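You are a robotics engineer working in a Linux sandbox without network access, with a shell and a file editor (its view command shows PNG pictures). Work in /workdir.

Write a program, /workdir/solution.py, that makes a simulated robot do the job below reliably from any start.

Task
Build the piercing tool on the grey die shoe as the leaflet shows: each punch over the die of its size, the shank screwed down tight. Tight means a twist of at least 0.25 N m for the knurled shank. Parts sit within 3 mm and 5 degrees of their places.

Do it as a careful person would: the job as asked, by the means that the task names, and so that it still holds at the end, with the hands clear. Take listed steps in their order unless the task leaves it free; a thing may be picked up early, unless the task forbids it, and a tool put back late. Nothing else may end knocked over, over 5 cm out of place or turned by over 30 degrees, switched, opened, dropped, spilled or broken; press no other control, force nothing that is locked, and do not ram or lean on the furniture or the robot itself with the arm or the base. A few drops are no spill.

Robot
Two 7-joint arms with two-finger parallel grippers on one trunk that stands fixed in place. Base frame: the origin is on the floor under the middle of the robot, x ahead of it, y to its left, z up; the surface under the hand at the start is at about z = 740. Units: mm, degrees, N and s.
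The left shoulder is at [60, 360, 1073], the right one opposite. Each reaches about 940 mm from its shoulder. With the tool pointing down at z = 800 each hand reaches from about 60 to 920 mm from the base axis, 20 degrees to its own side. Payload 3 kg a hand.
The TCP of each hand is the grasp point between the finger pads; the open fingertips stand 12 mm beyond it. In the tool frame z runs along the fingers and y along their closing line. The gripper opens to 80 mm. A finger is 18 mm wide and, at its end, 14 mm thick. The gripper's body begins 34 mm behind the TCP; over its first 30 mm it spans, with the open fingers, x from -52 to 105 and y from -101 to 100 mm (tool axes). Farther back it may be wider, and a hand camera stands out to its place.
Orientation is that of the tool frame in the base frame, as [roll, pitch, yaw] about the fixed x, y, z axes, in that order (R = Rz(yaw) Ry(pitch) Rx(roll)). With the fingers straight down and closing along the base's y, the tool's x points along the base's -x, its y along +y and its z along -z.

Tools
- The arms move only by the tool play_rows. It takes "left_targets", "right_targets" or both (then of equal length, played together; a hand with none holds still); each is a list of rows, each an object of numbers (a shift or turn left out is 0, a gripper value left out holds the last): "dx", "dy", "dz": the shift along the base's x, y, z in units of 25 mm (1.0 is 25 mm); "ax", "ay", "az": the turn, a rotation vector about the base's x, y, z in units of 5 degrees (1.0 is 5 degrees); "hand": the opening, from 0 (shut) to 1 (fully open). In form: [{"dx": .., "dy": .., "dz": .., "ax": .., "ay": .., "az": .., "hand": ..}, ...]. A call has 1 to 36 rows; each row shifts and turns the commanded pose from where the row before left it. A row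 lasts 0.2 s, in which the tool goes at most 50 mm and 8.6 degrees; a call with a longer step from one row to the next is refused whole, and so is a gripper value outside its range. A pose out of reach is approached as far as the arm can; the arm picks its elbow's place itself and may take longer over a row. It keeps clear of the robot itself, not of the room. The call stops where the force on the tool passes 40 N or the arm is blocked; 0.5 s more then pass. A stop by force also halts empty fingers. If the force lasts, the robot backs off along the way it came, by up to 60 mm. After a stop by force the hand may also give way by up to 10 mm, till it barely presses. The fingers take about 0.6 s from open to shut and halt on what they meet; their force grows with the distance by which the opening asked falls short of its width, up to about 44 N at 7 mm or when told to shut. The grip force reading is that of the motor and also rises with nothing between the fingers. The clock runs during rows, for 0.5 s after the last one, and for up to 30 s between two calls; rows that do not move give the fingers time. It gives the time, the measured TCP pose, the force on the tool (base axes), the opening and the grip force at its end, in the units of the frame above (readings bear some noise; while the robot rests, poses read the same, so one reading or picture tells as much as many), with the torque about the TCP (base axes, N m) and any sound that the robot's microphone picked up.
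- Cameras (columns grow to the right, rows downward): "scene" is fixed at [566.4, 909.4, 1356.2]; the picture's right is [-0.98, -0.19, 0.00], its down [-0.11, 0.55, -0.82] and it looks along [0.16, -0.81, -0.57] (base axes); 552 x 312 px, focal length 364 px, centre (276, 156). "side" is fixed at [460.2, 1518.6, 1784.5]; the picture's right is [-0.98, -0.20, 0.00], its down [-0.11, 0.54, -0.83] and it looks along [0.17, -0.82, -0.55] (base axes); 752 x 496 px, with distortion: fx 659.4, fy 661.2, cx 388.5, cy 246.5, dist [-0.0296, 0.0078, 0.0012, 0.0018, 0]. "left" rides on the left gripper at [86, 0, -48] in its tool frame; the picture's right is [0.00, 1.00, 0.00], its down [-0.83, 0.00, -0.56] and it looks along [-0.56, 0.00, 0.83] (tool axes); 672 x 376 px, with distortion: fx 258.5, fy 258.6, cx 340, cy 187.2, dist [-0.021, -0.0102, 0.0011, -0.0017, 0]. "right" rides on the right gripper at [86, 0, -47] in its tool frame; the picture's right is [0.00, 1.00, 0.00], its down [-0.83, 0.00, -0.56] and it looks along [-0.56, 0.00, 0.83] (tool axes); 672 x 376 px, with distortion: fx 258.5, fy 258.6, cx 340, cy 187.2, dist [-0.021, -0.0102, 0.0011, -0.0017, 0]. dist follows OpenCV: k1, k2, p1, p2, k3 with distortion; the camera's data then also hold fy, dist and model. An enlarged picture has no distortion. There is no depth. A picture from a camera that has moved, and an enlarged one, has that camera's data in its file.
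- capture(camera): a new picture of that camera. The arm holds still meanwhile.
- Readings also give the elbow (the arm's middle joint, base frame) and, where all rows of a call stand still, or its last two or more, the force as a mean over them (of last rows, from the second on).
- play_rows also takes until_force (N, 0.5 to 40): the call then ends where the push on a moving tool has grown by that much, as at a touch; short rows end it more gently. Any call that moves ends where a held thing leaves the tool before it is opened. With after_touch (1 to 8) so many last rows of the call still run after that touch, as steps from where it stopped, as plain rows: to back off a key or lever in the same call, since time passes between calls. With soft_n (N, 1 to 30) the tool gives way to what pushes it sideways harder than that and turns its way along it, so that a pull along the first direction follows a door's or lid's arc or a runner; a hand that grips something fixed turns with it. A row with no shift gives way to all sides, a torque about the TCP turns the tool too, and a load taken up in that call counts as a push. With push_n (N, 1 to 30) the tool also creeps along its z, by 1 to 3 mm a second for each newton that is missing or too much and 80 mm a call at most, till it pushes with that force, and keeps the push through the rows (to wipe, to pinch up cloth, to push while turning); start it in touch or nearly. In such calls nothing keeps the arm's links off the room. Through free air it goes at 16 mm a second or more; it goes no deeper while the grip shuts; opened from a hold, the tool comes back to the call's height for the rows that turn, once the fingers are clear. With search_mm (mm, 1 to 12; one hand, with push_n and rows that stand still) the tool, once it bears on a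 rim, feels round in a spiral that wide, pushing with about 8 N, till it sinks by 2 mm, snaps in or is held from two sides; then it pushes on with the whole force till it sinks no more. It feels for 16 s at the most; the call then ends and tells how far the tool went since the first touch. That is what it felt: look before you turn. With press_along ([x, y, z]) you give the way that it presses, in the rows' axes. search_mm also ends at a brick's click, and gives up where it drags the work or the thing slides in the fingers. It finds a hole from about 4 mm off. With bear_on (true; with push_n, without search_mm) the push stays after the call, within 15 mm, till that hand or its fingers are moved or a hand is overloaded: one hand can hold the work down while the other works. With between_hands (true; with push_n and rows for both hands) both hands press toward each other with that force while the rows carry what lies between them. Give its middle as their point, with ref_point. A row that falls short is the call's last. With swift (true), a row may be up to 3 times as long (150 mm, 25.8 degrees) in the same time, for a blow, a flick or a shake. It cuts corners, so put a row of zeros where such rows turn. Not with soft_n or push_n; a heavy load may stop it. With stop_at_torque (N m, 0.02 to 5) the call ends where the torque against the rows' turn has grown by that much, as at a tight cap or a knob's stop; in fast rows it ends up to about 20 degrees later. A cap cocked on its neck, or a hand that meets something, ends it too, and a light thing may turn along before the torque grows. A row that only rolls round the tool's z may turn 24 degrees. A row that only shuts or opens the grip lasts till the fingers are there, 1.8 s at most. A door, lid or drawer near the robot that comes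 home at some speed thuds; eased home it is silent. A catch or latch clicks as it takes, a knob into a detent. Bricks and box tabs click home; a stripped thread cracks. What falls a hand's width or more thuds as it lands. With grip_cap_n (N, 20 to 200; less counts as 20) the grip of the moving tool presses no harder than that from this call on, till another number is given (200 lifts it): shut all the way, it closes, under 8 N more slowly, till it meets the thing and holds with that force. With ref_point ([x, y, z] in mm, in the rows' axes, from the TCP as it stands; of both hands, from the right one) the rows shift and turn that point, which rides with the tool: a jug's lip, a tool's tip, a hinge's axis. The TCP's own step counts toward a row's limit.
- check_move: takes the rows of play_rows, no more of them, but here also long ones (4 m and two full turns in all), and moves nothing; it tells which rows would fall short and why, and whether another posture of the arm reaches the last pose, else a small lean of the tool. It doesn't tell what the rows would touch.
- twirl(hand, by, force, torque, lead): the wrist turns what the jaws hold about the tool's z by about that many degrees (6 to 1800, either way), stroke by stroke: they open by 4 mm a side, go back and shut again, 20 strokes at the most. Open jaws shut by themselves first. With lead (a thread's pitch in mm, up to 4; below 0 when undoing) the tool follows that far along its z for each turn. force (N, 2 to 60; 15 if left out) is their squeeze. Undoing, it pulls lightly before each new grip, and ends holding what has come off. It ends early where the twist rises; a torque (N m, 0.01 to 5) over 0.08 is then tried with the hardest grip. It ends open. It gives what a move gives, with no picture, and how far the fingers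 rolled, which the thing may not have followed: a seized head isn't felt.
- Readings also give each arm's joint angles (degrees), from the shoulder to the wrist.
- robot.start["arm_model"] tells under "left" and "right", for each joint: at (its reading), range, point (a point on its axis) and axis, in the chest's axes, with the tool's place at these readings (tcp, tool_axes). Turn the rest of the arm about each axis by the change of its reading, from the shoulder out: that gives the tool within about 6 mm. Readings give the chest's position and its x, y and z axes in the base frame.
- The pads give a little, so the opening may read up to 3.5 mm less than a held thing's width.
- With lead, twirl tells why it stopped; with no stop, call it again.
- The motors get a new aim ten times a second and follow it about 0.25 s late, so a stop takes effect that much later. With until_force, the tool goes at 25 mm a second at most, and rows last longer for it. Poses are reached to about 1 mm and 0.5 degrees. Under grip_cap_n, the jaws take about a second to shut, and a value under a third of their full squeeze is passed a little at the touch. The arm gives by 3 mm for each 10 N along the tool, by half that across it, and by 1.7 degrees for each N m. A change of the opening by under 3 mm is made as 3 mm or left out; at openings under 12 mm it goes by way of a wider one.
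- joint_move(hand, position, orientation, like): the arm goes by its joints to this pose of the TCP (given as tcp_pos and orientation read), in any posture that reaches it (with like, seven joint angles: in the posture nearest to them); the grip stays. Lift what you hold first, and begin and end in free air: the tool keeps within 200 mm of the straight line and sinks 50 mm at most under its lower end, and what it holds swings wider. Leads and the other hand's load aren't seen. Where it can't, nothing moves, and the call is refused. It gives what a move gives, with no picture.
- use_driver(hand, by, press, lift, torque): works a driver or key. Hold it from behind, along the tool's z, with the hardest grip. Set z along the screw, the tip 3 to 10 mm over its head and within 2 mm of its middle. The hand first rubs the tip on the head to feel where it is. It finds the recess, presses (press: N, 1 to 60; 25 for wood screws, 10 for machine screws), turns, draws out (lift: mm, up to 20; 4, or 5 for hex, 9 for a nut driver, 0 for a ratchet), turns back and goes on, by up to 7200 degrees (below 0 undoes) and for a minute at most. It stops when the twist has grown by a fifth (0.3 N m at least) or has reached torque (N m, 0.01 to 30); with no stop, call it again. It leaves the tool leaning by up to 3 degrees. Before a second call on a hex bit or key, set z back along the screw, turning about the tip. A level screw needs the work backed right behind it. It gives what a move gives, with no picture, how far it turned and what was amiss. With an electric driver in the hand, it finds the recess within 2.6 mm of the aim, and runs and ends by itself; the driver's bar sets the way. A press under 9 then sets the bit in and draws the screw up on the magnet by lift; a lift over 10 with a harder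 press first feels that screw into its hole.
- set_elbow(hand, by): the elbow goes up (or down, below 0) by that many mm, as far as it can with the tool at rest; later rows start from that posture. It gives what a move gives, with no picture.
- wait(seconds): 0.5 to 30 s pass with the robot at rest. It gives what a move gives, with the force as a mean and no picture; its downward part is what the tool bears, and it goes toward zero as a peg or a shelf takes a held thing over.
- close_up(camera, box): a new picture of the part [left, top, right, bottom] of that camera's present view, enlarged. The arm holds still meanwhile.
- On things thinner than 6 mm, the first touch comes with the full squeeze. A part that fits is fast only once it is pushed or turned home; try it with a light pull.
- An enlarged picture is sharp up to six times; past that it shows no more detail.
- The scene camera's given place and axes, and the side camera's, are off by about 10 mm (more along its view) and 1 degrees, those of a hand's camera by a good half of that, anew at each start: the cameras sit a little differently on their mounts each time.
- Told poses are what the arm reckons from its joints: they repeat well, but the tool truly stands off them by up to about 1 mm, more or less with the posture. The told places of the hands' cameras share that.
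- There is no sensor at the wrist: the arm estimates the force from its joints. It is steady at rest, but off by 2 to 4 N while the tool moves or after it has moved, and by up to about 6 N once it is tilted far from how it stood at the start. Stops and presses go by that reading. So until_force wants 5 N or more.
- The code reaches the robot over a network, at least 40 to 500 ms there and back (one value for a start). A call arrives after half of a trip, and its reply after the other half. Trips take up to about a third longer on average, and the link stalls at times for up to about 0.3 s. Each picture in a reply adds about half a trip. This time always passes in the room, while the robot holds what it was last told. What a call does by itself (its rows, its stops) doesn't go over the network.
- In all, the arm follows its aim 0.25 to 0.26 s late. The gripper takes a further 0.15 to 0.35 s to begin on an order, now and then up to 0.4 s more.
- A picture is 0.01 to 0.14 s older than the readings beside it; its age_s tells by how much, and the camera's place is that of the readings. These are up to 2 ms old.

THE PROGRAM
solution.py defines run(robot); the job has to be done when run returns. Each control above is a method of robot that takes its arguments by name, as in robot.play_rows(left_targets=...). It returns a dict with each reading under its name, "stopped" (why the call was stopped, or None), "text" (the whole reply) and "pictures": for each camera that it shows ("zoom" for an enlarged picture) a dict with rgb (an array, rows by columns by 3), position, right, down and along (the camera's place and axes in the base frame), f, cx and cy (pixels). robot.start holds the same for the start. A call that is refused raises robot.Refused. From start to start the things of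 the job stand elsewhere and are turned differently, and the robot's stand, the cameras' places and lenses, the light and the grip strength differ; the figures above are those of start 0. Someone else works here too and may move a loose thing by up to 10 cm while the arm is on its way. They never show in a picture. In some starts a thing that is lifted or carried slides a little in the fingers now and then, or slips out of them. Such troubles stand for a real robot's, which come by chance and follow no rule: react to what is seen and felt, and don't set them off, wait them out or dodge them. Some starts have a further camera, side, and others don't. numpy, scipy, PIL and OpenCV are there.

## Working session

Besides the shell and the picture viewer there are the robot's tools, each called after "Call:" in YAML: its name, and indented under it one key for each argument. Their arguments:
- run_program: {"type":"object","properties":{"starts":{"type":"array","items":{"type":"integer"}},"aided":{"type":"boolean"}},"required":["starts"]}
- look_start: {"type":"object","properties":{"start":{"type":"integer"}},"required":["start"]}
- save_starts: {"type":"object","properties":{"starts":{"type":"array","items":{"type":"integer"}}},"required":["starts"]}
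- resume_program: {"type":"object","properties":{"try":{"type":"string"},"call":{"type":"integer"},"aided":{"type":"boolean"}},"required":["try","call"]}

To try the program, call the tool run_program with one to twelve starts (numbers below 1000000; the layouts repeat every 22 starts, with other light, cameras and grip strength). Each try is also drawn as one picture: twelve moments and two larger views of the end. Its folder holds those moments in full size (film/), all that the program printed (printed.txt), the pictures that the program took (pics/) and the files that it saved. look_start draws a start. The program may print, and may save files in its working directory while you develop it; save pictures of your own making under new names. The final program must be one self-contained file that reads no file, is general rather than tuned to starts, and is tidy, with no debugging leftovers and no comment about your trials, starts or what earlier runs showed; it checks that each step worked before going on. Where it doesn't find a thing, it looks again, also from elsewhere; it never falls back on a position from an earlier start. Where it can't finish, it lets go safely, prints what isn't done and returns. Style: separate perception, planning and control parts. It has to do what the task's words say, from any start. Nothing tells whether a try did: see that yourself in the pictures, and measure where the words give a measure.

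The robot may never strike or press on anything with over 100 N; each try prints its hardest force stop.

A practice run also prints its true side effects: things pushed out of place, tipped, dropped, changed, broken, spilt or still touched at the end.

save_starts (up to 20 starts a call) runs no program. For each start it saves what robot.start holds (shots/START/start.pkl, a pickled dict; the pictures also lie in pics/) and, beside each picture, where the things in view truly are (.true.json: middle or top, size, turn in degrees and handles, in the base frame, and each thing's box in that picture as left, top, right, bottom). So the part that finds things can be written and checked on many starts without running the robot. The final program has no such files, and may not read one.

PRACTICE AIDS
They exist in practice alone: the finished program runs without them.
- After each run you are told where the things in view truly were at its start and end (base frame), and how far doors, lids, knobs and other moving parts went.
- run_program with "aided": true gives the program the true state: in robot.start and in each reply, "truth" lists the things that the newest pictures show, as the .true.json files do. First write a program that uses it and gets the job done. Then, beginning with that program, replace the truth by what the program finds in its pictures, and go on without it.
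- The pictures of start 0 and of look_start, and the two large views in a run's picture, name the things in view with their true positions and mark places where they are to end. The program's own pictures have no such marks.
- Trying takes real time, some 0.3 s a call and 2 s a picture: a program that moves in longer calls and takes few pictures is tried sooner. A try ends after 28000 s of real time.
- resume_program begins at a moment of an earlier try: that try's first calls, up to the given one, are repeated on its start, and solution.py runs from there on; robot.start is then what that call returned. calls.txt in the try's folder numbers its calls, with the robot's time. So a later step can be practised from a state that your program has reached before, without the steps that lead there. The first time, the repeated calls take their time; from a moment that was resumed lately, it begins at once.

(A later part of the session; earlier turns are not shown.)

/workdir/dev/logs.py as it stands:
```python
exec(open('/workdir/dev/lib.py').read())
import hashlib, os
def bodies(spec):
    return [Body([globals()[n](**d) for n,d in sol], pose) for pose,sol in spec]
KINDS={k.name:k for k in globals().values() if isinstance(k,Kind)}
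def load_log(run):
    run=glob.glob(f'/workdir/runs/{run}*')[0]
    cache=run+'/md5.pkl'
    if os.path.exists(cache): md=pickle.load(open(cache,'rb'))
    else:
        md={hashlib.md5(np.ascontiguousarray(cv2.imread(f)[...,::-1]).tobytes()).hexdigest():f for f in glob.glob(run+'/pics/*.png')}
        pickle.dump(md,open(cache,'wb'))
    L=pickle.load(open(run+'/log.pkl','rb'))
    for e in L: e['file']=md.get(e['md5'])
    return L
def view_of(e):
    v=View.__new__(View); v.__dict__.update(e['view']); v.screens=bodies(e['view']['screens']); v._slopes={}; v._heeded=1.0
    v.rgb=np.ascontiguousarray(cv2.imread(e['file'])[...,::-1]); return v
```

```bash
cd /workdir && cat src/c_vision.py; cat dev/build.sh; cat dev/drop.sh
```

```text
# ----------------------------------------------------------------------------------------------
# Perception: fitting shapes to the edges in a picture
# ----------------------------------------------------------------------------------------------

class View:
    """A picture and the pose of its camera, corrected by what is known of the camera's mount."""

    def __init__(self, picture, mount=np.eye(4), wood=None):
        self.rgb = np.ascontiguousarray(picture["rgb"])
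        axes = np.stack([picture["right"], picture["down"], picture["along"]], 1)
        u, _, vt = np.linalg.svd(axes)
        self.told = frame(picture["position"], u @ vt)
        self.pose = self.told @ mount
        self.focal = np.array([picture["f"], picture.get("fy", picture["f"])], float)
        self.centre = np.array([picture["cx"], picture["cy"]], float) - 0.5
        self.dist = picture.get("dist")
        self.size = np.array(self.rgb.shape[1::-1])
        self.wood, self.tool, self.screens = wood, None, []
        self._slopes, self._heeded = {}, 1.0

    @property
    def eye(self):
        return self.pose[:3, 3]

    def project(self, points, pose=None):
        local = apply(inverse(self.pose if pose is None else pose), points)
        xy = local[..., :2] / np.maximum(local[..., 2:], 1.0)
        if self.dist is not None:
            k1, k2, p1, p2, k3 = self.dist
            x, y = np.clip(xy[..., 0], -1.7, 1.7), np.clip(xy[..., 1], -1.1, 1.1)
            r2 = x * x + y * y
            gain = 1 + r2 * (k1 + r2 * (k2 + r2 * k3))
            xy = np.stack([x * gain + 2 * p1 * x * y + p2 * (r2 + 2 * x * x),
                           y * gain + p1 * (r2 + 2 * y * y) + 2 * p2 * x * y], -1)
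        return xy * self.focal + self.centre

    def scale(self, points):
        """Pixels to the millimetre at these points."""
        return self.focal[0] / np.maximum(apply(inverse(self.pose), points)[..., 2], 1.0)

    def inside(self, pixels, margin=2):
        return ((pixels >= margin) & (pixels <= self.size - 1 - margin)).all(-1)

    def sees(self, points, others=()):
        seen = self.inside(self.project(points))
        for body in itertools.chain(self.screens, others):
            seen &= ~body.blocks(points, self.eye)
        return seen

    def overlook(self, bodies):
        """Makes the view blind to all edges on and within the outlines of these bodies and the fingers."""
        pixels = np.stack(np.meshgrid(*(np.arange(2, side, 4) for side in self.size)), -1)
        rays = np.dstack([(pixels - self.centre) / self.focal, np.ones(pixels.shape[:2])])
        ends = apply(self.pose, 700 * rays.reshape(-1, 3))
        free = self.sees(ends, bodies).reshape(pixels.shape[:2]).astype(np.float32)
        self._heeded = cv2.resize(cv2.erode(free, np.ones((3, 3))), tuple(self.size))[..., None]
        self._slopes, self.screens = {}, []
        return self

    def colours(self, points):
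        return sample(self.rgb, self.project(points)).astype(np.float32)

    def slopes(self, blur):
        """The structure tensor (xx, xy, yy) of the colours, in units of the picture's grain."""
        if blur not in self._slopes:
            tone = cv2.GaussianBlur(np.sqrt(self.rgb.astype(np.float32) + 8), (0, 0), blur)
            dx, dy = (cv2.Scharr(tone, -1, a, 1 - a, scale=1 / 32) for a in (1, 0))
            tensor = np.dstack([(dx * dx).sum(2), (dx * dy).sum(2), (dy * dy).sum(2)])
            grain = np.median(tensor[..., 0] + tensor[..., 2]) + (0.02 / blur) ** 2
            self._slopes[blur] = (tensor * self._heeded / grain).astype(np.float32)
        return self._slopes[blur]

    def edge_strength(self, pixels, normals, blur):
        """How steeply the colour changes across a line through each pixel, and not along it."""
        xx, xy, yy = np.moveaxis(sample(self.slopes(blur), pixels), -1, 0)
        nx, ny = normals[..., 0], normals[..., 1]
        across = xx * nx * nx + 2 * xy * nx * ny + yy * ny * ny
        steep = np.sqrt(np.maximum(across, 0)) - 1.5 * np.sqrt(np.maximum(xx + yy - across, 0))
        return np.maximum(steep, 0) * self.inside(pixels)


def sample(image, pixels):
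    flat = np.asarray(pixels, np.float32).reshape(-1, 2)
    count = len(flat)
    padded = np.zeros((-(-max(count, 1) // 1024) * 1024, 2), np.float32)
    padded[:count] = flat
    values = cv2.remap(image, padded.reshape(-1, 1024, 2), None, cv2.INTER_LINEAR,
                       borderMode=cv2.BORDER_REPLICATE)
    return values.reshape(len(padded), -1)[:count].reshape(np.shape(pixels)[:-1] + image.shape[2:])


def credit(strength):
    """How much an edge of this strength counts, from 0 to 1."""
    return strength ** 2 / (strength ** 2 + 9.0)


def traced(view, pose, edges):
    """The pixels of edge points, their normals in the picture and the shares of their length that show."""
    points = apply(pose, edges[:, :3])
    pixels = view.project(points)
    steps = (view.project(apply(pose, edges[:, :3] + 0.1 * edges[:, 3:])) - pixels) / 0.1
    return pixels, unit(steps[:, ::-1] * [1, -1]), np.linalg.norm(steps, axis=1) / view.scale(points)


def outline(view, shape, pose, others=()):
    """The shape's edge points in sight (in its own frame), and their normals in the picture.

    Of edges that are seen nearly end on, only a few points are kept.
    """
    edges = shape.edges(apply(inverse(pose), view.eye))
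    edges = edges[view.sees(apply(pose, edges[:, :3]), others)]
    _, normals, lengths = traced(view, pose, edges)
    kept = np.diff(np.cumsum(np.minimum(2.2 * lengths, 1)) // 1, prepend=0) > 0
    return edges[kept, :3], normals[kept]


@dataclass
class Match:
    pose: np.ndarray
    score: float
    count: int = 0
    spread: np.ndarray = None


def outline_scores(view, shape, pose, shifts, step, others):
    """For each shift of the pose, how strong the edges under the shape's outline are."""
    points, normals = outline(view, shape, pose, others)
    if len(points) < 15:
        return np.zeros(len(shifts))
    some = np.linspace(0, len(points) - 1, min(len(points), 160)).astype(int)
    pixels = view.project(apply(pose, points[some])[None] + shifts[:, None])
    blur = float(np.clip(round(0.5 * step * view.scale(middle_of(shape, pose))), 1, 4))
    strength = view.edge_strength(pixels, normals[some][None], blur)
    return (strength / (strength + 8)).mean(1)


def sweep(views, shape, poses, shifts, others=(), keep=3):
    """The best of all these poses under all these shifts, judged by the edges under the outline."""
    step = np.sort(np.linalg.norm(shifts - shifts[0], axis=1))[1]
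    found = []
    for pose in poses:
        scores = np.mean([outline_scores(view, shape, pose, shifts, step, others) for view in views], 0)
        for _ in range(keep):
            best = scores.argmax()
            found.append(Match(shifted(pose, shifts[best]), float(scores[best])))
            scores[np.linalg.norm(shifts - shifts[best], axis=1) < 2.5 * step] = -1
    return sorted(found, key=lambda match: -match.score)[:keep]


def grid(*axes):
    """All shifts along the given (direction, reach, step) axes."""
    shifts = np.zeros((1, 3))
    for direction, reach, step in axes:
        count = int(round(reach / step))
        along = np.arange(-count, count + 1)[:, None] * step * np.asarray(direction, float)
        shifts = (shifts[:, None] + along[None]).reshape(-1, 3)
    return shifts


def level_grid(reach, step):
    return grid(((1, 0, 0), reach, step), ((0, 1, 0), reach, step))


def edge_candidates(view, pixels, normals, reach):
    """Offsets and credits of the edges that cross each normal within the reach."""
    t = np.arange(-math.ceil(reach) - 1, math.ceil(reach) + 1.1, 0.5)
    strength = view.edge_strength(pixels[:, None] + t[:, None] * normals[:, None], normals[:, None], 1.0)
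    before, here, after = strength[:, :-2], strength[:, 1:-1], strength[:, 2:]
    peak = (here > before) & (here >= after)
    offsets = t[1:-1] + 0.25 * (before - after) / np.minimum(before - 2 * here + after, -1e-6) * peak
    return offsets, credit(here) * peak * (0.5 + 0.5 * here / (here.max(1, keepdims=True) + 1e-6))


def refine(views, shape, start, doubt, others=(), prior=None, reach=1.5):
    """Pulls the shape's outline onto the edges in the views.

    doubt is the 6 x 6 covariance of the prior pose's shift and turn about the shape's middle.
    """
    prior = start if prior is None else prior
    middle = np.array([0, 0, shape.height / 2])
    stiffness = np.linalg.inv(doubt)
    pose, score, count, normal_matrix = start, 0.0, 0, stiffness
    for widths in ((0.6, 0.45, 0.35, 0.25), (0.3, 0.2, 0.12), (0.0, 0.0, 0.0)):
        pivot, rows = apply(pose, middle), []
        for view in views:
            points, normals = outline(view, shape, pose, others)
            pixels = view.project(apply(pose, points))
            slope = np.stack([((view.project(apply(nudged(pose, 0.01 * axis, pivot), points)) - pixels)
                               * normals).sum(1) / 0.01 for axis in np.eye(6)], 1)
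            span = max(reach * view.scale(pivot), 2.5)
            rows.append((slope, span) + edge_candidates(view, pixels, normals, span))
        count = sum(len(row[0]) for row in rows)
        if count < 15:
            return Match(start, 0.0, count, doubt)
        strayed = np.r_[pivot - apply(prior, middle), turn_vector(pose[:3, :3] @ prior[:3, :3].T)]
        change = np.zeros(6)
        for width in np.repeat(widths, 2):
            normal_matrix, pull, score = stiffness.copy(), -stiffness @ strayed, 0.0
            for slope, span, offsets, credits in rows:
                sigma = max(width * span, 0.9)
                miss = offsets - (slope @ change)[:, None]
                weights = credits * np.exp(-0.5 * (miss / sigma) ** 2)
                total = weights.sum(1)
                aim = (weights * offsets).sum(1) / (total + 1e-9)
                trust = total / (total + 0.25) / (4 * sigma ** 2)
                normal_matrix += slope.T @ (slope * trust[:, None])
                pull += slope.T @ (aim * trust)
                score += weights.max(1).sum() / count
            change = np.linalg.solve(normal_matrix, pull)
        pose = nudged(pose, change, pivot)
    return Match(pose, float(score), count, np.linalg.inv(normal_matrix))


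def evidence(view, shape, pose):
    """The length of the shape's outline that shows as edges, as a share of a usual view's outline."""
    pixels, normals, lengths = traced(view, pose, shape.edges(apply(inverse(pose), view.eye)))
    offsets, credits = edge_candidates(view, pixels, normals, 2.5)
    usual = 0.8 * len(shape.edges(np.array([200.0, 0, 200])))
    return (credits * np.exp(-0.5 * offsets ** 2)).max(1) @ lengths / usual


def doubt_of(shift, spin, axes=np.eye(3), lever=(0, 0, 0)):
    """A covariance from the doubts in shift (mm) and turn (degrees) along the given axes.

    lever leads from the point that it turns about to the shape's middle.
    """
    both = np.kron(np.eye(2), axes)
    both[:3, 3:] = np.radians(np.cross(axes.T, lever)).T
    return both @ np.diag(np.r_[shift, spin].astype(float) ** 2) @ both.T


def best_of(matches):
    return max(matches, key=lambda match: match.score)


def locate(view, shape, poses, shifts, doubt, others=(), keep=3):
    """The best match of the shape near the given poses."""
    matches = [refine([view], shape, rough.pose, doubt, others)
               for rough in sweep([view], shape, poses, shifts, others, keep)]
    return best_of(matches + [Match(poses[0], 0.0, 0, doubt)])


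#!/bin/bash
# dev/build.sh [d]  -> solution.py (d = with development logging)
cd /workdir; cat src/*.py > solution.py; [ "$1" = d ] && cat dev/debug.py >> solution.py; python3 -c "import ast;ast.parse(open('solution.py').read())"; wc -l solution.py
dev/check.sh
#!/bin/bash
# dev/drop.sh SEED COUNT "steps"
cd /workdir; cat src/*.py dev/debug.py dev/drops.py > solution.py; echo "SEED, COUNT, STEPS = $1, $2, [$3]" >> solution.py; dev/check.sh
```

```bash
cd /workdir && cat dev/t11.py; cat dev/v10.py; cat dev/t10.py; cat dev/debug.py
```

```text
import sys,time; args=sys.argv[1:]; __name__='x'
exec(open('/workdir/dev/t10.py').read())
def desc(kind,m,t):
    d=np.linalg.norm(middle_of(kind.shape,m.pose)-t['centre']) if t else 999
    return f"{m.score:.2f} d{d:.0f} l{lean_of(m.pose):.0f}/{t and t['tilt']}"
for run in args:
    leads=[]
    for e in load_log(run):
        if e['tag'] not in('lead','follow') or not KINDS[e['kind']].shape.round: continue
        kind=KINDS[e['kind']]; b=bench_at(run,e['n']-1); t=true_of(e,b); v=view_of(e); t0=time.time()
        th=next(p for p in b.parts if p.kind is kind and p.pose is None)
        if e['tag']=='lead':
            ray=v.pose[:3,:3]@np.r_[(v.size/2-v.centre)/v.focal,1]; place=v.eye+ray*(b.level+kind.shape.height/2-v.eye[2])/ray[2]; place[2]=b.level
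            if np.linalg.norm(place[:2]-th.former[:2,3])<16: opts=[([[th.former]],20)]+[(ways_to_stick(kind,th.former),4)]*bool(kind.stand)
            else: opts=[(ways_to_lie(kind,place),30)]
            if place[0]>935 and not (t and np.linalg.norm(place-t['centre'])<40): continue
            lead=max((lead_in(view_of(e),kind,g,r,b) for g,r in opts),key=lambda l:l.score); leads.append((e['pose'],lead))
            near=t and np.linalg.norm((place-t['centre'])[:2])<45
            if lead.matches and (lead.score>.15 or near): print(run[-2:],e['n'],'lead',kind.name[-8:],'NEAR' if near else '',desc(kind,lead.matches[0],t),f'{time.time()-t0:.0f}s')
        else:
            lead=[l for p,l in leads if np.allclose(p,e['rough'])]
            if lead and lead[-1].score>.15:
                m=follow_lead(v,kind,lead[-1],b); print(run[-2:],e['n'],'   FOLLOW',desc(kind,m,t),f'{time.time()-t0:.0f}s')
import sys; args=sys.argv[1:]; __name__='x'
exec(open('/workdir/dev/t10.py').read())
ims=[]; logs={}
for a in args:
    run,n=a.split(':'); L=logs.setdefault(run,None) or load_log(run); logs[run]=L
    e=[e for e in L if e['n']==int(n)][-1]; v=view_of(e); v.screens=[]
    im=overlay(v,[(KINDS[e['kind']].shape,e['pose'])],k=1); cv2.putText(im,a,(5,20),0,.6,(0,255,255),2); ims.append(im)
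tile(ims,3,'/workdir/v/a.png')
exec(open('/workdir/dev/logs.py').read())
def bench_at(run, n):
    start,S=pickle.load(open(glob.glob(f'/workdir/runs/{run}*')[0]+'/states.pkl','rb')); st=S[min(n,max(S))]; b=Bench()
    for t,(pose,fitted),(former,trace) in zip(b.parts,st['parts'],st['lost']): t.pose,t.fitted,t.former,t.trace=pose,fitted,former,trace
    b.shoe.pose,b.rack.pose,b.holder=st['shoe'],st['rack'],st['holder']; b.eyes=st['eyes']
    return b
def true_of(e,b):
    kind=KINDS[e['kind']]
    ts=[t for t in e['truth'] if all(k in t['name'] for k in kind.name.split()[-3:])]
    ts=[t for t in ts if not any(np.linalg.norm(middle_of(k.kind.shape,k.pose)-t['centre'])<5 for k in b.known() if k.kind is kind)]
    return ts[0] if ts else None
def sectors(view,shape,pose):
    edges=shape.edges(apply(inverse(pose),view.eye)); P=apply(pose,edges[:,:3])
    px=view.project(P); step=view.project(apply(pose,edges[:,:3]+.1*edges[:,3:]))-px; nrm=unit(step[:,::-1]*[1,-1])
    off,cr=edge_candidates(view,px,nrm,2.5); c=(cr*np.exp(-.5*(off/1.2)**2)).max(1)
    eye=apply(inverse(pose),view.eye); flank=np.abs(edges[:,5])>.1
    g=np.where(flank,np.cross(eye,edges[:,:3])[:,2]>0,2+(edges[:,2]>shape.height/2))
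    return np.array([c[g==i].mean() if (g==i).any() else np.nan for i in range(4)])
if __name__=='__main__':
  for run in sys.argv[1:]:
    for e in load_log(run):
        if e['tag'] not in('lead','follow') or not KINDS[e['kind']].shape.round: continue
        kind=KINDS[e['kind']]; b=bench_at(run,e['n']-1); t=true_of(e,b); v=view_of(e); mid=middle_of(kind.shape,e['pose'])
        d=np.linalg.norm(mid-t['centre']) if t else 999
        if d<30 or e['score']>.42:
            tn=flank_tones(v,kind.shape,e['pose']); like=np.exp(-.5*(((tn-kind.tint.mean)/kind.tint.tolerance)[:,:2]**4).sum(1)).mean()
            print(run[-2:],e['n'],e['tag'][0],kind.name[-8:],f"d{d:.0f} l{lean_of(e['pose']):.0f}/{t and t['tilt']} {e['score']:.2f}",sectors(v,kind.shape,e['pose']),f'{like:.2f}')


# ---- development logging
import hashlib, pickle, copy, sys, builtins
_F = open('log.txt', 'w')
def print(*a):
    builtins.print(*a, file=_F); _F.flush()
    if not (isinstance(a[0], str) and '#' in a[0][:9]): builtins.print(*a)
np.set_printoptions(suppress=True, linewidth=200, precision=2)
LOG = []; DBG = {}
def _t(): return f"{DBG['link'].readings['time']:6.1f} #{DBG['n']}"
def _wrap(owner, name, after):
    if not (name in owner if isinstance(owner, dict) else hasattr(owner, name)): return
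    old = getattr(owner, name) if not isinstance(owner, dict) else owner[name]
    def new(*a, **k):
        r = old(*a, **k); after(r, *a, **k); return r
    if isinstance(owner, dict): owner[name] = new
    else: setattr(owner, name, new)
def _st(arm): 
    T = arm.pose
    return f"{arm.side[0]} {T[:3,3]} h{heading_of(T):.0f} t{math.degrees(math.asin(T[2,0])):.1f} r{math.degrees(math.asin(T[2,1])):.1f} F{arm.reading('ft_force')} w{arm.width}"
def _truth(kind, pose):
    key = kind.name.split()[-2:] if 'spring' not in kind.name else ['spring']
    c = apply(pose, [0, 0, kind.shape.height / 2])
    ts = [t for t in DBG.get('truth', []) if all(k in t['name'] for k in kind.name.split()[-3:])]
    if not ts: return ''
    t = min(ts, key=lambda t: np.linalg.norm(c - t['centre']))
    return f" err{c - t['centre']} tilt{t['tilt']}"
def _rec(tag, view, kind, rough, m, others):
    v = copy.copy(view); v._slopes = {}; v._heeded = 1.0; h = hashlib.md5(view.rgb.tobytes()).hexdigest(); v.rgb = None
    LOG.append(dict(tag=tag, n=DBG['n'], md5=h, view=v.__dict__ | {'screens': [(b.pose, [(type(s).__name__, s.__dict__) for s in b.solids]) for b in view.screens]},
                    kind=kind.name, rough=rough, pose=m.pose, score=m.score, truth=DBG.get('truth'),
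                    others=[(b.pose, [(type(s).__name__, s.__dict__) for s in b.solids]) for b in others]))
    print(_t(), f"  {tag} {kind.name} {m.score:.2f} n{m.count} {m.pose[:3,3]} d{m.pose[:3,3]-rough[:3,3]} y{yaw_of(m.pose):.1f} l{lean_of(m.pose):.1f}" + _truth(kind, m.pose))
_wrap(globals(), 'fit_resting', lambda r, view, kind, rough, reach, others=(), *a, **k: _rec('fit', view, kind, rough, r, others))
_wrap(globals(), 'fit_upright', lambda r, view, kind, rough, reach, others=(), *a, **k: _rec('fit', view, kind, rough, r, others))
_wrap(globals(), 'face_likeness', lambda r, *a: print(_t(), f'     tint {r:.2f}'))
for _name in DEBUG_FITS if 'DEBUG_FITS' in globals() else []: pass
if 'find_guide' in globals(): _wrap(globals(), 'find_guide', lambda r, view, thing, others: _rec('guide', view, thing.kind, thing.pose, r, others))
if 'fit_held' in globals(): _wrap(globals(), 'fit_held', lambda r, view, kind, held, *a, **k: _rec('held', view, kind, view.tool @ held, r, []))
_wrap(globals(), 'calibrate', lambda r, s: print(_t(), '  cal', r[0][:3, 3], f'{yaw_of(r[0]):.2f}', *[np.r_[m[:3, 3], turn_vector(m[:3, :3])] for m in r[1].values()]))
_wrap(globals(), 'plan_next_move', lambda g, arms, things, berth, bench: g.arm and print(_t(), f"PLAN {g.thing.kind.name} {g.arm.side} cost {g.cost:.0f} twist {g.arm.reach.twist(g.tool):.0f} tilt {tilt_of(g.tool):.0f} at {g.tool[:3,3]} w{g.grip.width} lean {lean_of(g.thing.pose):.0f}", '' if g.berth is berth else f"STOPOVER {g.berth.pose[:3,3]} lean {lean_of(g.berth.pose):.0f}"))
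def _m(kind, m): return f"{m.score:.2f} {middle_of(kind.shape, m.pose)} b{bearing_of(m.pose):.0f} l{lean_of(m.pose):.0f}"
def _hue(*a): return ''
_wrap(globals(), 'lead_in', lambda r, view, kind, *a: (print(_t(), '  lead', [_m(kind, m) + _hue(view, kind, m) for m in r.matches[:2]]), [_rec('lead', view, kind, m.pose, m, []) for m in r.matches[:1]]))
_wrap(globals(), 'follow_lead', lambda r, view, kind, lead, *a: (print(_t(), f'  follow apart {angle_between(view.eye - r.pose[:3,3], lead.view.eye - r.pose[:3,3]):.0f}', _m(kind, r), _hue(view, kind, r)), _rec('follow', view, kind, lead.matches[0].pose, r, [])))
_wrap(globals(), 'find_in_hole', lambda r, views, kind, pose, others: (print(_t(), '  in hole', None if r is None else r[:3, 3] - pose[:3, 3]), [_rec('hole', v, kind, pose, refine([v], kind.shape, pose if r is None else r, doubt_of([1.5, 1.5, 3], [1.5] * 3), others), others) for v in views]))
_wrap(Job, 'recover', lambda r, job, thing: print(_t(), 'RECOVER', thing.kind.name, None if thing.pose is None else _m(thing.kind, Match(thing.pose, 0)) + _truth(thing.kind, thing.pose)))
_wrap(Arm, 'push', lambda r, arm, force, *a, **k: print(_t(), f'  push {force:.0f}', _st(arm)))
_wrap(Arm, 'feel_for_hole', lambda r, arm, *a: print(_t(), '  FEEL', _st(arm), arm.link.readings['stopped']))
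_wrap(Arm, 'settle', lambda r, arm, target, **k: print(_t(), '  settle', _st(arm), 'off', arm.pose[:3, 3] - target[:3, 3]))
_wrap(Arm, 'travel', lambda r, arm, *a, **k: print(_t(), '  travel', _st(arm), arm.reading('joint angles').round().astype(int)))
_wrap(Arm, 'twirl', lambda r, arm, *a, **k: print(_t(), '  twirl', a, arm.link.readings['stopped'], arm.link.readings['fingers rolled'], _st(arm)))
_wrap(Arm, 'wring', lambda r, arm, *a: print(_t(), f'  wring {r:.2f}', _st(arm)))
_wrap(Arm, 'screw_on', lambda r, arm, *a: print(_t(), f'  screw', _st(arm)))
_wrap(Arm, 'lower', lambda r, arm, *a: print(_t(), '  lower', _st(arm)))
_wrap(Job, 'press', lambda r, *a: print(_t(), f'  proud {r:.1f}'))
_wrap(Job, 'take', lambda r, job, g: print(_t(), '  took', _st(g.arm), 'grip', g.arm.reading('grip_force'), 'held', (r if isinstance(r, np.ndarray) else r.pose)[:3, 3]))
_wrap(Link, '__init__', lambda r, link, robot: DBG.update(link=link))
STATES = {}
_wrap(Job, '__init__', lambda r, job, robot: DBG.update(job=job, start={k: v for k, v in robot.start.items() if k != 'truth'} | {'pictures': {c: {k: v for k, v in p.items() if k != 'rgb'} for c, p in robot.start.get('pictures', {}).items()}}))
_wrap(Arm, 'grip', lambda r, arm, *a: print(_t(), '  grip', _st(arm), arm.reading('grip_force'), 'M', arm.reading('moment')))
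def _dump():
    job = DBG.get('job')
    if job is None: return
    b = job.bench
    STATES[DBG['n']] = dict(todo=len(job.to_do), v=2, parts=[(t.pose, t.fitted) for t in b.parts], lost=[(t.former, t.trace) for t in b.parts], shoe=b.shoe.pose, rack=b.rack.pose, holder=b.holder,
                            eyes={e.side: (e.mount, e.wood, e.on_tool) for e in job.eyes.values()})
class _Spy:
    def __init__(s, robot): s.r = robot; s.start = robot.start; s.Refused = robot.Refused
    def __getattr__(s, name):
        def call(**k):
            _dump(); DBG['n'] += 1; r = getattr(s.r, name)(**k)
            if r.get('truth') is not None and r.get('pictures'): DBG['truth'] = r['truth']
            ex = [l[:200] for l in r['text'].split('\n') if not l.startswith(('left_', 'right_', 'chest', 'time', 'left joints', 'right joints', 'stops so far', 'fingers rolled', 'strokes'))]
            if name == 'play_rows' and any(row.get('az') == -0.2 for rows in k.values() if isinstance(rows, list) for row in rows if isinstance(row, dict)): print(_t(), '     M', r['left_moment'], r['right_moment'], r['left_orientation'][2], r['right_orientation'][2])
            if ex and name not in ('capture', 'close_up'): print(_t(), '  !', ex)
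            return r
        return call
_run = run
def run(robot):
    DBG['n'] = 0
    try: _run(_Spy(robot))
    finally:
        pickle.dump(LOG, open('log.pkl', 'wb')); pickle.dump((DBG.get('start'), STATES), open('states.pkl', 'wb'))
        sys.stdout.flush()
```

```bash
cd /workdir && cat runs/034_start3/printed.txt | head -30; grep -n -i -E "recover|lead|follow" runs/034_start3/log.txt | cut -c1-220 | head -70
```

```text
Trying again to fit the small die button: the left arm was stopped: stopped in row 5 (left hand): the held thing left the tool; the commanded pose is now the measured one.
PRACTICE DROP fit the guide pillar
Trying again to fit the guide pillar: dropped.
Trying again to fit the guide pillar: the jaws did not close on the guide pillar.
Trying again to fit the guide pillar: the guide pillar is not where it was.
Trying again to fit the guide pillar: the jaws did not close on the guide pillar.
Trying again to fit the guide pillar: the guide pillar is not where it was.
Trying again to fit the guide pillar: the guide pillar is not where it was.
Trying again to fit the guide pillar: the guide pillar is not where it was.
Trying again to fit the guide pillar: the guide pillar is not where it was.
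Stopped: the guide pillar is not where it was. Not done: fit the guide pillar, fit the stripper plate, fit the die spring, fit the die spring, fit the top plate, fit the large punch, fit the small punch, fit the shank, tighten the shank.
164: 256.7 #137   lead ['0.65 [721.18  52.07 747.85] b4 l1', '0.26 [734.96  49.6  748.84] b166 l90']
165: 256.7 #137   lead small die button 0.65 n0 [720.98  52.05 739.86] d[0. 0. 0.] y0.0 l1.4 err[-0.82  0.07 -0.15] tilt0
166: 256.7 #138   lead ['0.26 [553.67 131.61 748.86] b-1 l86', '0.25 [553.72 137.51 748.87] b-1 l86']
167: 256.7 #138   lead small die button 0.26 n0 [545.69 131.74 748.35] d[0. 0. 0.] y-1.4 l86.4 err[-168.33   79.61    0.86] tilt0
168: 256.7 #139   lead ['0.36 [ 553.8  -111.13  748.8 ] b1 l86', '0.35 [ 553.82 -118.83  748.86] b0 l86']
169: 256.7 #139   lead small die button 0.36 n0 [ 545.81 -111.2   748.3 ] d[0. 0. 0.] y0.8 l86.4 err[-168.2  -163.13    0.8 ] tilt0
170: 256.7 #140   lead ['0.15 [849.29 332.81 748.93] b129 l90', '0.11 [840.25 325.55 749.02] b129 l90']
171: 256.7 #140   lead small die button 0.15 n0 [854.28 326.56 748.86] d[0. 0. 0.] y128.5 l89.6 err[127.29 280.81   0.93] tilt0
172: 256.7 #141   lead ['0.49 [552.53 357.11 748.77] b-2 l88', '0.47 [552.22 351.52 748.79] b-2 l89']
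173: 256.7 #141   lead small die button 0.49 n0 [544.54 357.36 748.55] d[0. 0. 0.] y-2.6 l88.4 err[-169.47  305.11    0.77] tilt0
174: 256.7 #142   lead ['0.67 [721.52  52.02 747.65] b-6 l1', '0.19 [730.73  52.23 747.87] b-107 l1']
175: 256.7 #142   lead small die button 0.67 n0 [721.41  52.03 739.65] d[0. 0. 0.] y0.0 l0.8 err[-0.48  0.02 -0.35] tilt0
177: 269.3 #144   follow apart 65 0.72 [721.72  51.89 747.41] b54 l0 
178: 269.3 #144   follow small die button 0.72 n0 [721.7   51.87 739.41] d[ 0.29 -0.16 -0.24] y0.0 l0.2 err[-0.28 -0.11 -0.59] tilt0
179: 269.3 #144 RECOVER small die button 0.00 [721.72  51.89 747.88] b-83 l0 err[-0.28 -0.11 -0.12] tilt0
221: 371.9 #194   lead ['0.24 [861.73 -66.94 747.96] b4 l91', '0.21 [896.79 -64.52 748.07] b4 l90']
222: 371.9 #194   lead guide pillar 0.24 n0 [815.84 -69.94 748.52] d[0. 0. 0.] y-176.9 l90.7 err[ -1.27  -1.94 -15.04] tilt112
223: 371.9 #195   lead ['0.22 [863.5  270.32 747.91] b90 l90', '0.15 [853.74 314.21 785.62] b172 l1']
224: 371.9 #195   lead guide pillar 0.22 n0 [863.4  224.32 747.97] d[0. 0. 0.] y-89.8 l90.1 err[  0.5  335.32 -15.09] tilt112
225: 371.9 #196   lead ['0.12 [833.46 406.23 747.56] b137 l91', '0.11 [838.38 402.42 747.75] b142 l90']
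226: 371.9 #196   lead guide pillar 0.12 n0 [867.32 375.13 748.66] d[0. 0. 0.] y-44.0 l91.4 err[-29.54 471.23 -15.44] tilt112
227: 371.9 #197   lead ['0.13 [820.58 -62.11 793.28] b141 l12', '0.12 [812.34 -61.5  801.12] b140 l12']
228: 371.9 #197   lead guide pillar 0.13 n0 [828.19 -68.33 748.34] d[0. 0. 0.] y-95.1 l12.3 err[ 0.58 47.89  3.28] tilt0
229: 371.9 #198   lead ['0.07 [828.66 -47.88 789.89] b88 l1', '0.07 [798.97 -43.88 789.95] b45 l1']
230: 371.9 #198   lead guide pillar 0.07 n0 [828.63 -48.57 743.89] d[0. 0. 0.] y-89.9 l0.9 err[-34.34  17.12  26.89] tilt112
232: 380.4 #202   lead ['0.21 [903.6  -64.22 747.95] b4 l91', '0.20 [900.59 -64.19 748.21] b6 l89']
233: 380.4 #202   lead guide pillar 0.21 n0 [857.74 -67.6  749.12] d[0. 0. 0.] y-176.2 l91.5 err[ 40.6    0.78 -15.05] tilt112
234: 380.4 #203   lead ['0.21 [860.09 271.3  747.77] b90 l90', '0.14 [856.47 274.15 748.03] b96 l90']
235: 380.4 #203   lead guide pillar 0.21 n0 [860.48 225.3  747.69] d[0. 0. 0.] y91.3 l89.9 err[ -2.91 336.3  -15.23] tilt112
236: 380.4 #204   lead ['0.13 [807.02 442.14 748.05] b99 l89', '0.13 [837.49 407.75 748.01] b147 l91']
237: 380.4 #204   lead guide pillar 0.13 n0 [813.89 396.67 747.17] d[0. 0. 0.] y98.3 l88.9 err[-55.98 507.14 -14.95] tilt112
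238: 380.4 #205   lead ['0.11 [812.47 -62.33 791.47] b151 l24', '0.11 [813.4  -63.02 791.61] b163 l23']
239: 380.4 #205   lead guide pillar 0.11 n0 [828.82 -71.3  749.42] d[0. 0. 0.] y-95.9 l23.9 err[-7.53 47.67  1.47] tilt0
240: 380.4 #206   lead ['0.07 [838.12 -48.74 789.86] b90 l1', '0.06 [826.15 -48.51 789.88] b-91 l1']
241: 380.4 #206   lead guide pillar 0.07 n0 [838.13 -49.72 743.87] d[0. 0. 0.] y-89.8 l1.2 err[-24.88  16.26  26.86] tilt112
243: 388.9 #210   lead ['0.23 [885.26 -28.25 747.95] b91 l89', '0.17 [897.8  -63.93 748.05] b170 l89']
244: 388.9 #210   lead guide pillar 0.23 n0 [886.22 -74.23 747.15] d[0. 0. 0.] y92.0 l89.0 err[ 22.26  36.75 -15.05] tilt112
245: 388.9 #211   lead ['0.17 [709.88 265.35 747.8 ] b159 l90', '0.16 [717.29 262.15 747.92] b158 l90']
246: 388.9 #211   lead guide pillar 0.17 n0 [752.75 248.69 747.75] d[0. 0. 0.] y156.3 l89.9 err[-153.12  330.35  -15.2 ] tilt112
247: 388.9 #212   lead ['0.13 [857.61 271.47 747.92] b98 l90', '0.13 [877.09 284.17 748.  ] b134 l90']
248: 388.9 #212   lead guide pillar 0.13 n0 [863.8  225.89 747.55] d[0. 0. 0.] y97.1 l89.5 err[ -5.39 336.47 -15.08] tilt112
249: 388.9 #213   lead ['0.12 [819.07 -68.61 791.51] b-125 l23', '0.12 [812.31 -70.42 798.72] b-129 l24']
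250: 388.9 #213   lead guide pillar 0.12 n0 [829.58 -53.75 749.27] d[0. 0. 0.] y-87.7 l23.3 err[-0.93 41.39  1.51] tilt0
251: 388.9 #214   lead ['0.05 [825.43 -79.1  789.84] b-87 l1', '0.04 [825.53 -65.72 789.87] b-108 l1']
252: 388.9 #214   lead guide pillar 0.05 n0 [825.4  -78.27 743.85] d[0. 0. 0.] y-89.8 l1.0 err[ 5.43 30.9  -0.16] tilt0
255: 402.5 #219   lead ['0.26 [867.51 -76.87 748.19] b20 l90', '0.25 [865.26 -77.57 748.38] b21 l89']
256: 402.5 #219   lead guide pillar 0.26 n0 [824.38 -92.85 748.3 ] d[0. 0. 0.] y-159.7 l90.1 err[  4.51 -11.87 -14.81] tilt112
257: 402.5 #220   lead ['0.13 [804.34 426.51 747.93] b90 l89', '0.13 [785.5  421.05 747.97] b90 l90']
258: 402.5 #220   lead guide pillar 0.13 n0 [804.36 380.52 747.27] d[0. 0. 0.] y90.7 l89.2 err[-58.66 491.51 -15.07] tilt112
259: 402.5 #221   lead ['0.04 [820.1  -44.87 791.53] b82 l23', '0.04 [814.8  -41.18 798.82] b89 l23']
260: 402.5 #221   lead guide pillar 0.04 n0 [817.68 -63.01 749.32] d[0. 0. 0.] y-86.5 l23.4 err[-42.9   20.13  28.53] tilt112
261: 402.5 #222   lead ['0.05 [801.14 -42.12 789.88] b-155 l1', '0.03 [808.6  -39.1  789.91] b-151 l0']
262: 402.5 #222   lead guide pillar 0.05 n0 [801.76 -41.83 743.89] d[0. 0. 0.] y-89.9 l0.8 err[-18.86  67.88  -0.12] tilt0
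265: 413.5 #227   lead ['0.22 [862.33 -10.14 747.89] b92 l89', '0.18 [866.98 -41.79 748.02] b147 l89']
266: 413.5 #227   lead guide pillar 0.22 n0 [863.7  -56.11 746.99] d[0. 0. 0.] y92.7 l88.9 err[ -0.67  54.86 -15.11] tilt112
267: 413.5 #228   lead ['0.17 [835.69 -49.64 798.73] b21 l27', '0.17 [837.85 -54.89 798.59] b19 l28']
268: 413.5 #228   lead guide pillar 0.17 n0 [816.09 -57.32 757.83] d[0. 0. 0.] y-91.3 l27.2 err[-27.31  15.36  35.73] tilt112
269: 413.5 #229   lead ['0.05 [835.67 -73.48 789.7 ] b-41 l1', '0.04 [824.6  -79.27 789.86] b132 l1']
270: 413.5 #229   lead guide pillar 0.05 n0 [835.33 -73.18 743.7 ] d[0. 0. 0.] y-89.9 l0.6 err[-27.33  -8.48  26.7 ] tilt112
273: 422.4 #234   lead ['0.38 [873.52 -87.09 747.82] b40 l90', '0.37 [869.81 -90.2  747.78] b39 l90']
274: 422.4 #234   lead guide pillar 0.38 n0 [ 838.11 -116.44  747.65] d[0. 0. 0.] y38.7 l89.8 err[ 10.52 -22.09 -15.18] tilt112
275: 422.4 #235   lead ['0.35 [557.29 388.75 747.82] b90 l90', '0.34 [557.29 393.64 747.88] b90 l90']
276: 422.4 #235   lead guide pillar 0.35 n0 [557.32 342.75 747.93] d[0. 0. 0.] y-90.1 l90.1 err[-305.71  453.75  -15.18] tilt112
277: 422.4 #236   lead ['0.07 [819.37 -70.75 801.18] b-57 l11', '0.06 [823.06 -74.87 800.37] b-53 l17']
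278: 422.4 #236   lead guide pillar 0.07 n0 [814.54 -63.42 756.02] d[0. 0. 0.] y-88.0 l11.0 err[-0.63 39.25 11.18] tilt0
279: 422.4 #237   lead ['0.04 [826.27 -53.22 790.01] b36 l1', '0.04 [821.56 -47.41 790.01] b52 l1']
280: 422.4 #237   lead guide pillar 0.04 n0 [825.62 -53.69 744.01] d[0. 0. 0.] y-89.8 l1.0 err[-36.73  11.78  27.01] tilt112
282: 434.4 #239   follow apart 65 0.27 [864.94 -64.13 762.79] b3 l110 
283: 434.4 #239   follow guide pillar 0.27 n0 [821.89 -66.67 778.81] d[-16.22  49.77  31.16] y-157.6 l110.4 err[ 1.94  0.87 -0.21] tilt112
285: 441.4 #241   follow apart 57 0.34 [557.28 385.75 754.01] b90 l90 
```

```bash
cd /workdir && grep -n -E "follow apart|RECOVER" runs/034_start3/log.txt runs/034_start4/log.txt | cut -c1-150 | head -60; python3 dev/v10.py 034_start3:234 034_start3:235 034_start3:239 034_start3:241 034_start3:141 034_start3:195
```

```text
runs/034_start3/log.txt:177: 269.3 #144   follow apart 65 0.72 [721.72  51.89 747.41] b54 l0 
runs/034_start3/log.txt:179: 269.3 #144 RECOVER small die button 0.00 [721.72  51.89 747.88] b-83 l0 err[-0.28 -0.11 -0.12] tilt0
runs/034_start3/log.txt:282: 434.4 #239   follow apart 65 0.27 [864.94 -64.13 762.79] b3 l110 
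runs/034_start3/log.txt:285: 441.4 #241   follow apart 57 0.34 [557.28 385.75 754.01] b90 l90 
runs/034_start3/log.txt:287: 441.4 #241 RECOVER guide pillar 0.00 [557.28 385.75 754.01] b90 l90 err[-305.72  450.75   -8.99] tilt112
runs/034_start3/log.txt:319: 520.5 #279   follow apart 76 0.24 [863.02 -73.85 760.46] b14 l107 
runs/034_start3/log.txt:322: 528.3 #281   follow apart 51 0.35 [549.24 392.6  751.73] b90 l90 
runs/034_start3/log.txt:324: 528.3 #281 RECOVER guide pillar 0.00 [549.24 392.6  747.88] b90 l90 err[-240.76  212.6   -44.12] tilt0
runs/034_start3/log.txt:339: 559.7 #293   follow apart 75 0.23 [863.02 -75.39 760.22] b16 l107 
runs/034_start3/log.txt:342: 566.0 #295   follow apart 51 0.24 [534.55  13.15 745.84] b90 l91 
runs/034_start3/log.txt:345: 572.8 #297   follow apart 52 0.34 [549.17 389.48 753.14] b90 l90 
runs/034_start3/log.txt:347: 572.8 #297 RECOVER guide pillar 0.00 [549.17 389.48 747.88] b90 l90 err[-240.83  209.48  -44.12] tilt0
runs/034_start3/log.txt:363: 610.5 #314   follow apart 58 0.23 [880.01 -99.29 747.97] b59 l89 
runs/034_start3/log.txt:366: 618.3 #316   follow apart 49 0.35 [549.94 416.3  749.36] b-90 l90 
runs/034_start3/log.txt:368: 618.3 #316 RECOVER guide pillar 0.00 [549.94 416.3  747.88] b-90 l90 err[-240.06  236.3   -44.12] tilt0
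runs/034_start3/log.txt:381: 649.0 #327   follow apart 76 0.26 [863.53 -75.03 760.04] b16 l107 
runs/034_start3/log.txt:384: 657.1 #329   follow apart 58 0.32 [550.06 435.63 748.02] b90 l90 
runs/034_start3/log.txt:386: 657.1 #329 RECOVER guide pillar 0.00 [550.06 435.63 747.88] b90 l90 err[-239.94  255.63  -44.12] tilt0
runs/034_start3/log.txt:399: 688.3 #340   follow apart 77 0.26 [863.28 -75.25 760.74] b16 l107 
runs/034_start3/log.txt:402: 696.2 #342   follow apart 58 0.32 [550.12 455.11 748.21] b90 l90 
runs/034_start3/log.txt:404: 696.2 #342 RECOVER guide pillar 0.00 [550.12 455.11 747.88] b90 l90 err[-239.88  275.11  -44.12] tilt0
runs/034_start3/log.txt:417: 721.8 #352   follow apart 58 0.25 [ 883.32 -101.27  747.91] b65 l88 
runs/034_start3/log.txt:420: 730.0 #354   follow apart 58 0.31 [550.42 449.01 747.69] b-90 l90 
runs/034_start3/log.txt:422: 730.0 #354 RECOVER guide pillar 0.00 [550.42 449.01 747.88] b-90 l90 err[-239.58  269.01  -44.12] tilt0
runs/034_start3/log.txt:435: 761.2 #365   follow apart 56 0.23 [880.84 -99.61 747.14] b61 l88 
runs/034_start3/log.txt:438: 769.5 #367   follow apart 58 0.34 [549.99 470.04 748.04] b90 l90 
runs/034_start3/log.txt:440: 769.5 #367 RECOVER guide pillar 0.00 [549.99 470.04 747.88] b90 l90 err[-240.01  290.04  -44.12] tilt0
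runs/034_start4/log.txt:159: 220.2 #117   follow apart 66 0.55 [739.04 -20.17 747.19] b8 l0 
runs/034_start4/log.txt:161: 220.2 #117 RECOVER large die button 0.00 [739.04 -20.17 748.28] b4 l0 err[1.04 0.83 0.28] tilt0
runs/034_start4/log.txt:259: 432.3 #218   follow apart 53 0.29 [527.1  245.   785.69] b110 l1 
runs/034_start4/log.txt:261: 432.3 #218 RECOVER guide pillar 0.00 [527.1  245.   786.28] b96 l0 err[-292.9   355.     -3.72] tilt0
runs/034_start4/log.txt:278: 454.0 #230   follow apart 55 0.28 [532.02 391.26 766.5 ] b97 l55 
runs/034_start4/log.txt:280: 454.0 #230 RECOVER guide pillar 0.00 [532.02 391.26 766.5 ] b97 l55 err[-287.98  501.26  -23.5 ] tilt0
runs/034_start4/log.txt:299: 476.0 #243   follow apart 68 0.38 [537.23 578.16 759.1 ] b80 l99 
runs/034_start4/log.txt:301: 476.0 #243 RECOVER guide pillar 0.00 [537.23 578.16 759.1 ] b80 l99 err[-282.77  688.16  -30.9 ] tilt0
runs/034_start4/log.txt:354: 537.5 #287 RECOVER guide pillar None
runs/034_start4/log.txt:385: 602.5 #314   follow apart 48 0.61 [782.21 -48.38 748.36] b69 l90 
runs/034_start4/log.txt:387: 602.5 #314 RECOVER guide pillar 0.00 [782.21 -48.38 748.28] b69 l90 err[1.21 0.62 0.28] tilt90
runs/034_start4/log.txt:434: 663.4 #354   follow apart 66 0.14 [726.54 299.14 747.56] b92 l88 
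runs/034_start4/log.txt:437: 673.5 #357 RECOVER guide pillar None
runs/034_start4/log.txt:453: 693.3 #368   follow apart 55 0.51 [781.01 -49.21 747.97] b69 l90 
runs/034_start4/log.txt:456: 698.1 #370   follow apart 55 0.52 [781.79 -47.81 747.57] b69 l90 
runs/034_start4/log.txt:458: 698.1 #370 RECOVER guide pillar 0.00 [781.79 -47.81 748.28] b69 l90 err[0.79 1.19 0.28] tilt90
runs/034_start4/log.txt:512: 759.0 #415 RECOVER guide pillar None
runs/034_start4/log.txt:526: 777.7 #425   follow apart 55 0.51 [781.38 -49.15 747.37] b69 l90 
runs/034_start4/log.txt:529: 782.5 #427   follow apart 55 0.53 [781.79 -47.9  747.45] b69 l90 
runs/034_start4/log.txt:531: 782.5 #427 RECOVER guide pillar 0.00 [781.79 -47.9  748.28] b69 l90 err[0.79 1.1  0.28] tilt90
runs/034_start4/log.txt:583: 841.8 #471 RECOVER guide pillar None
```

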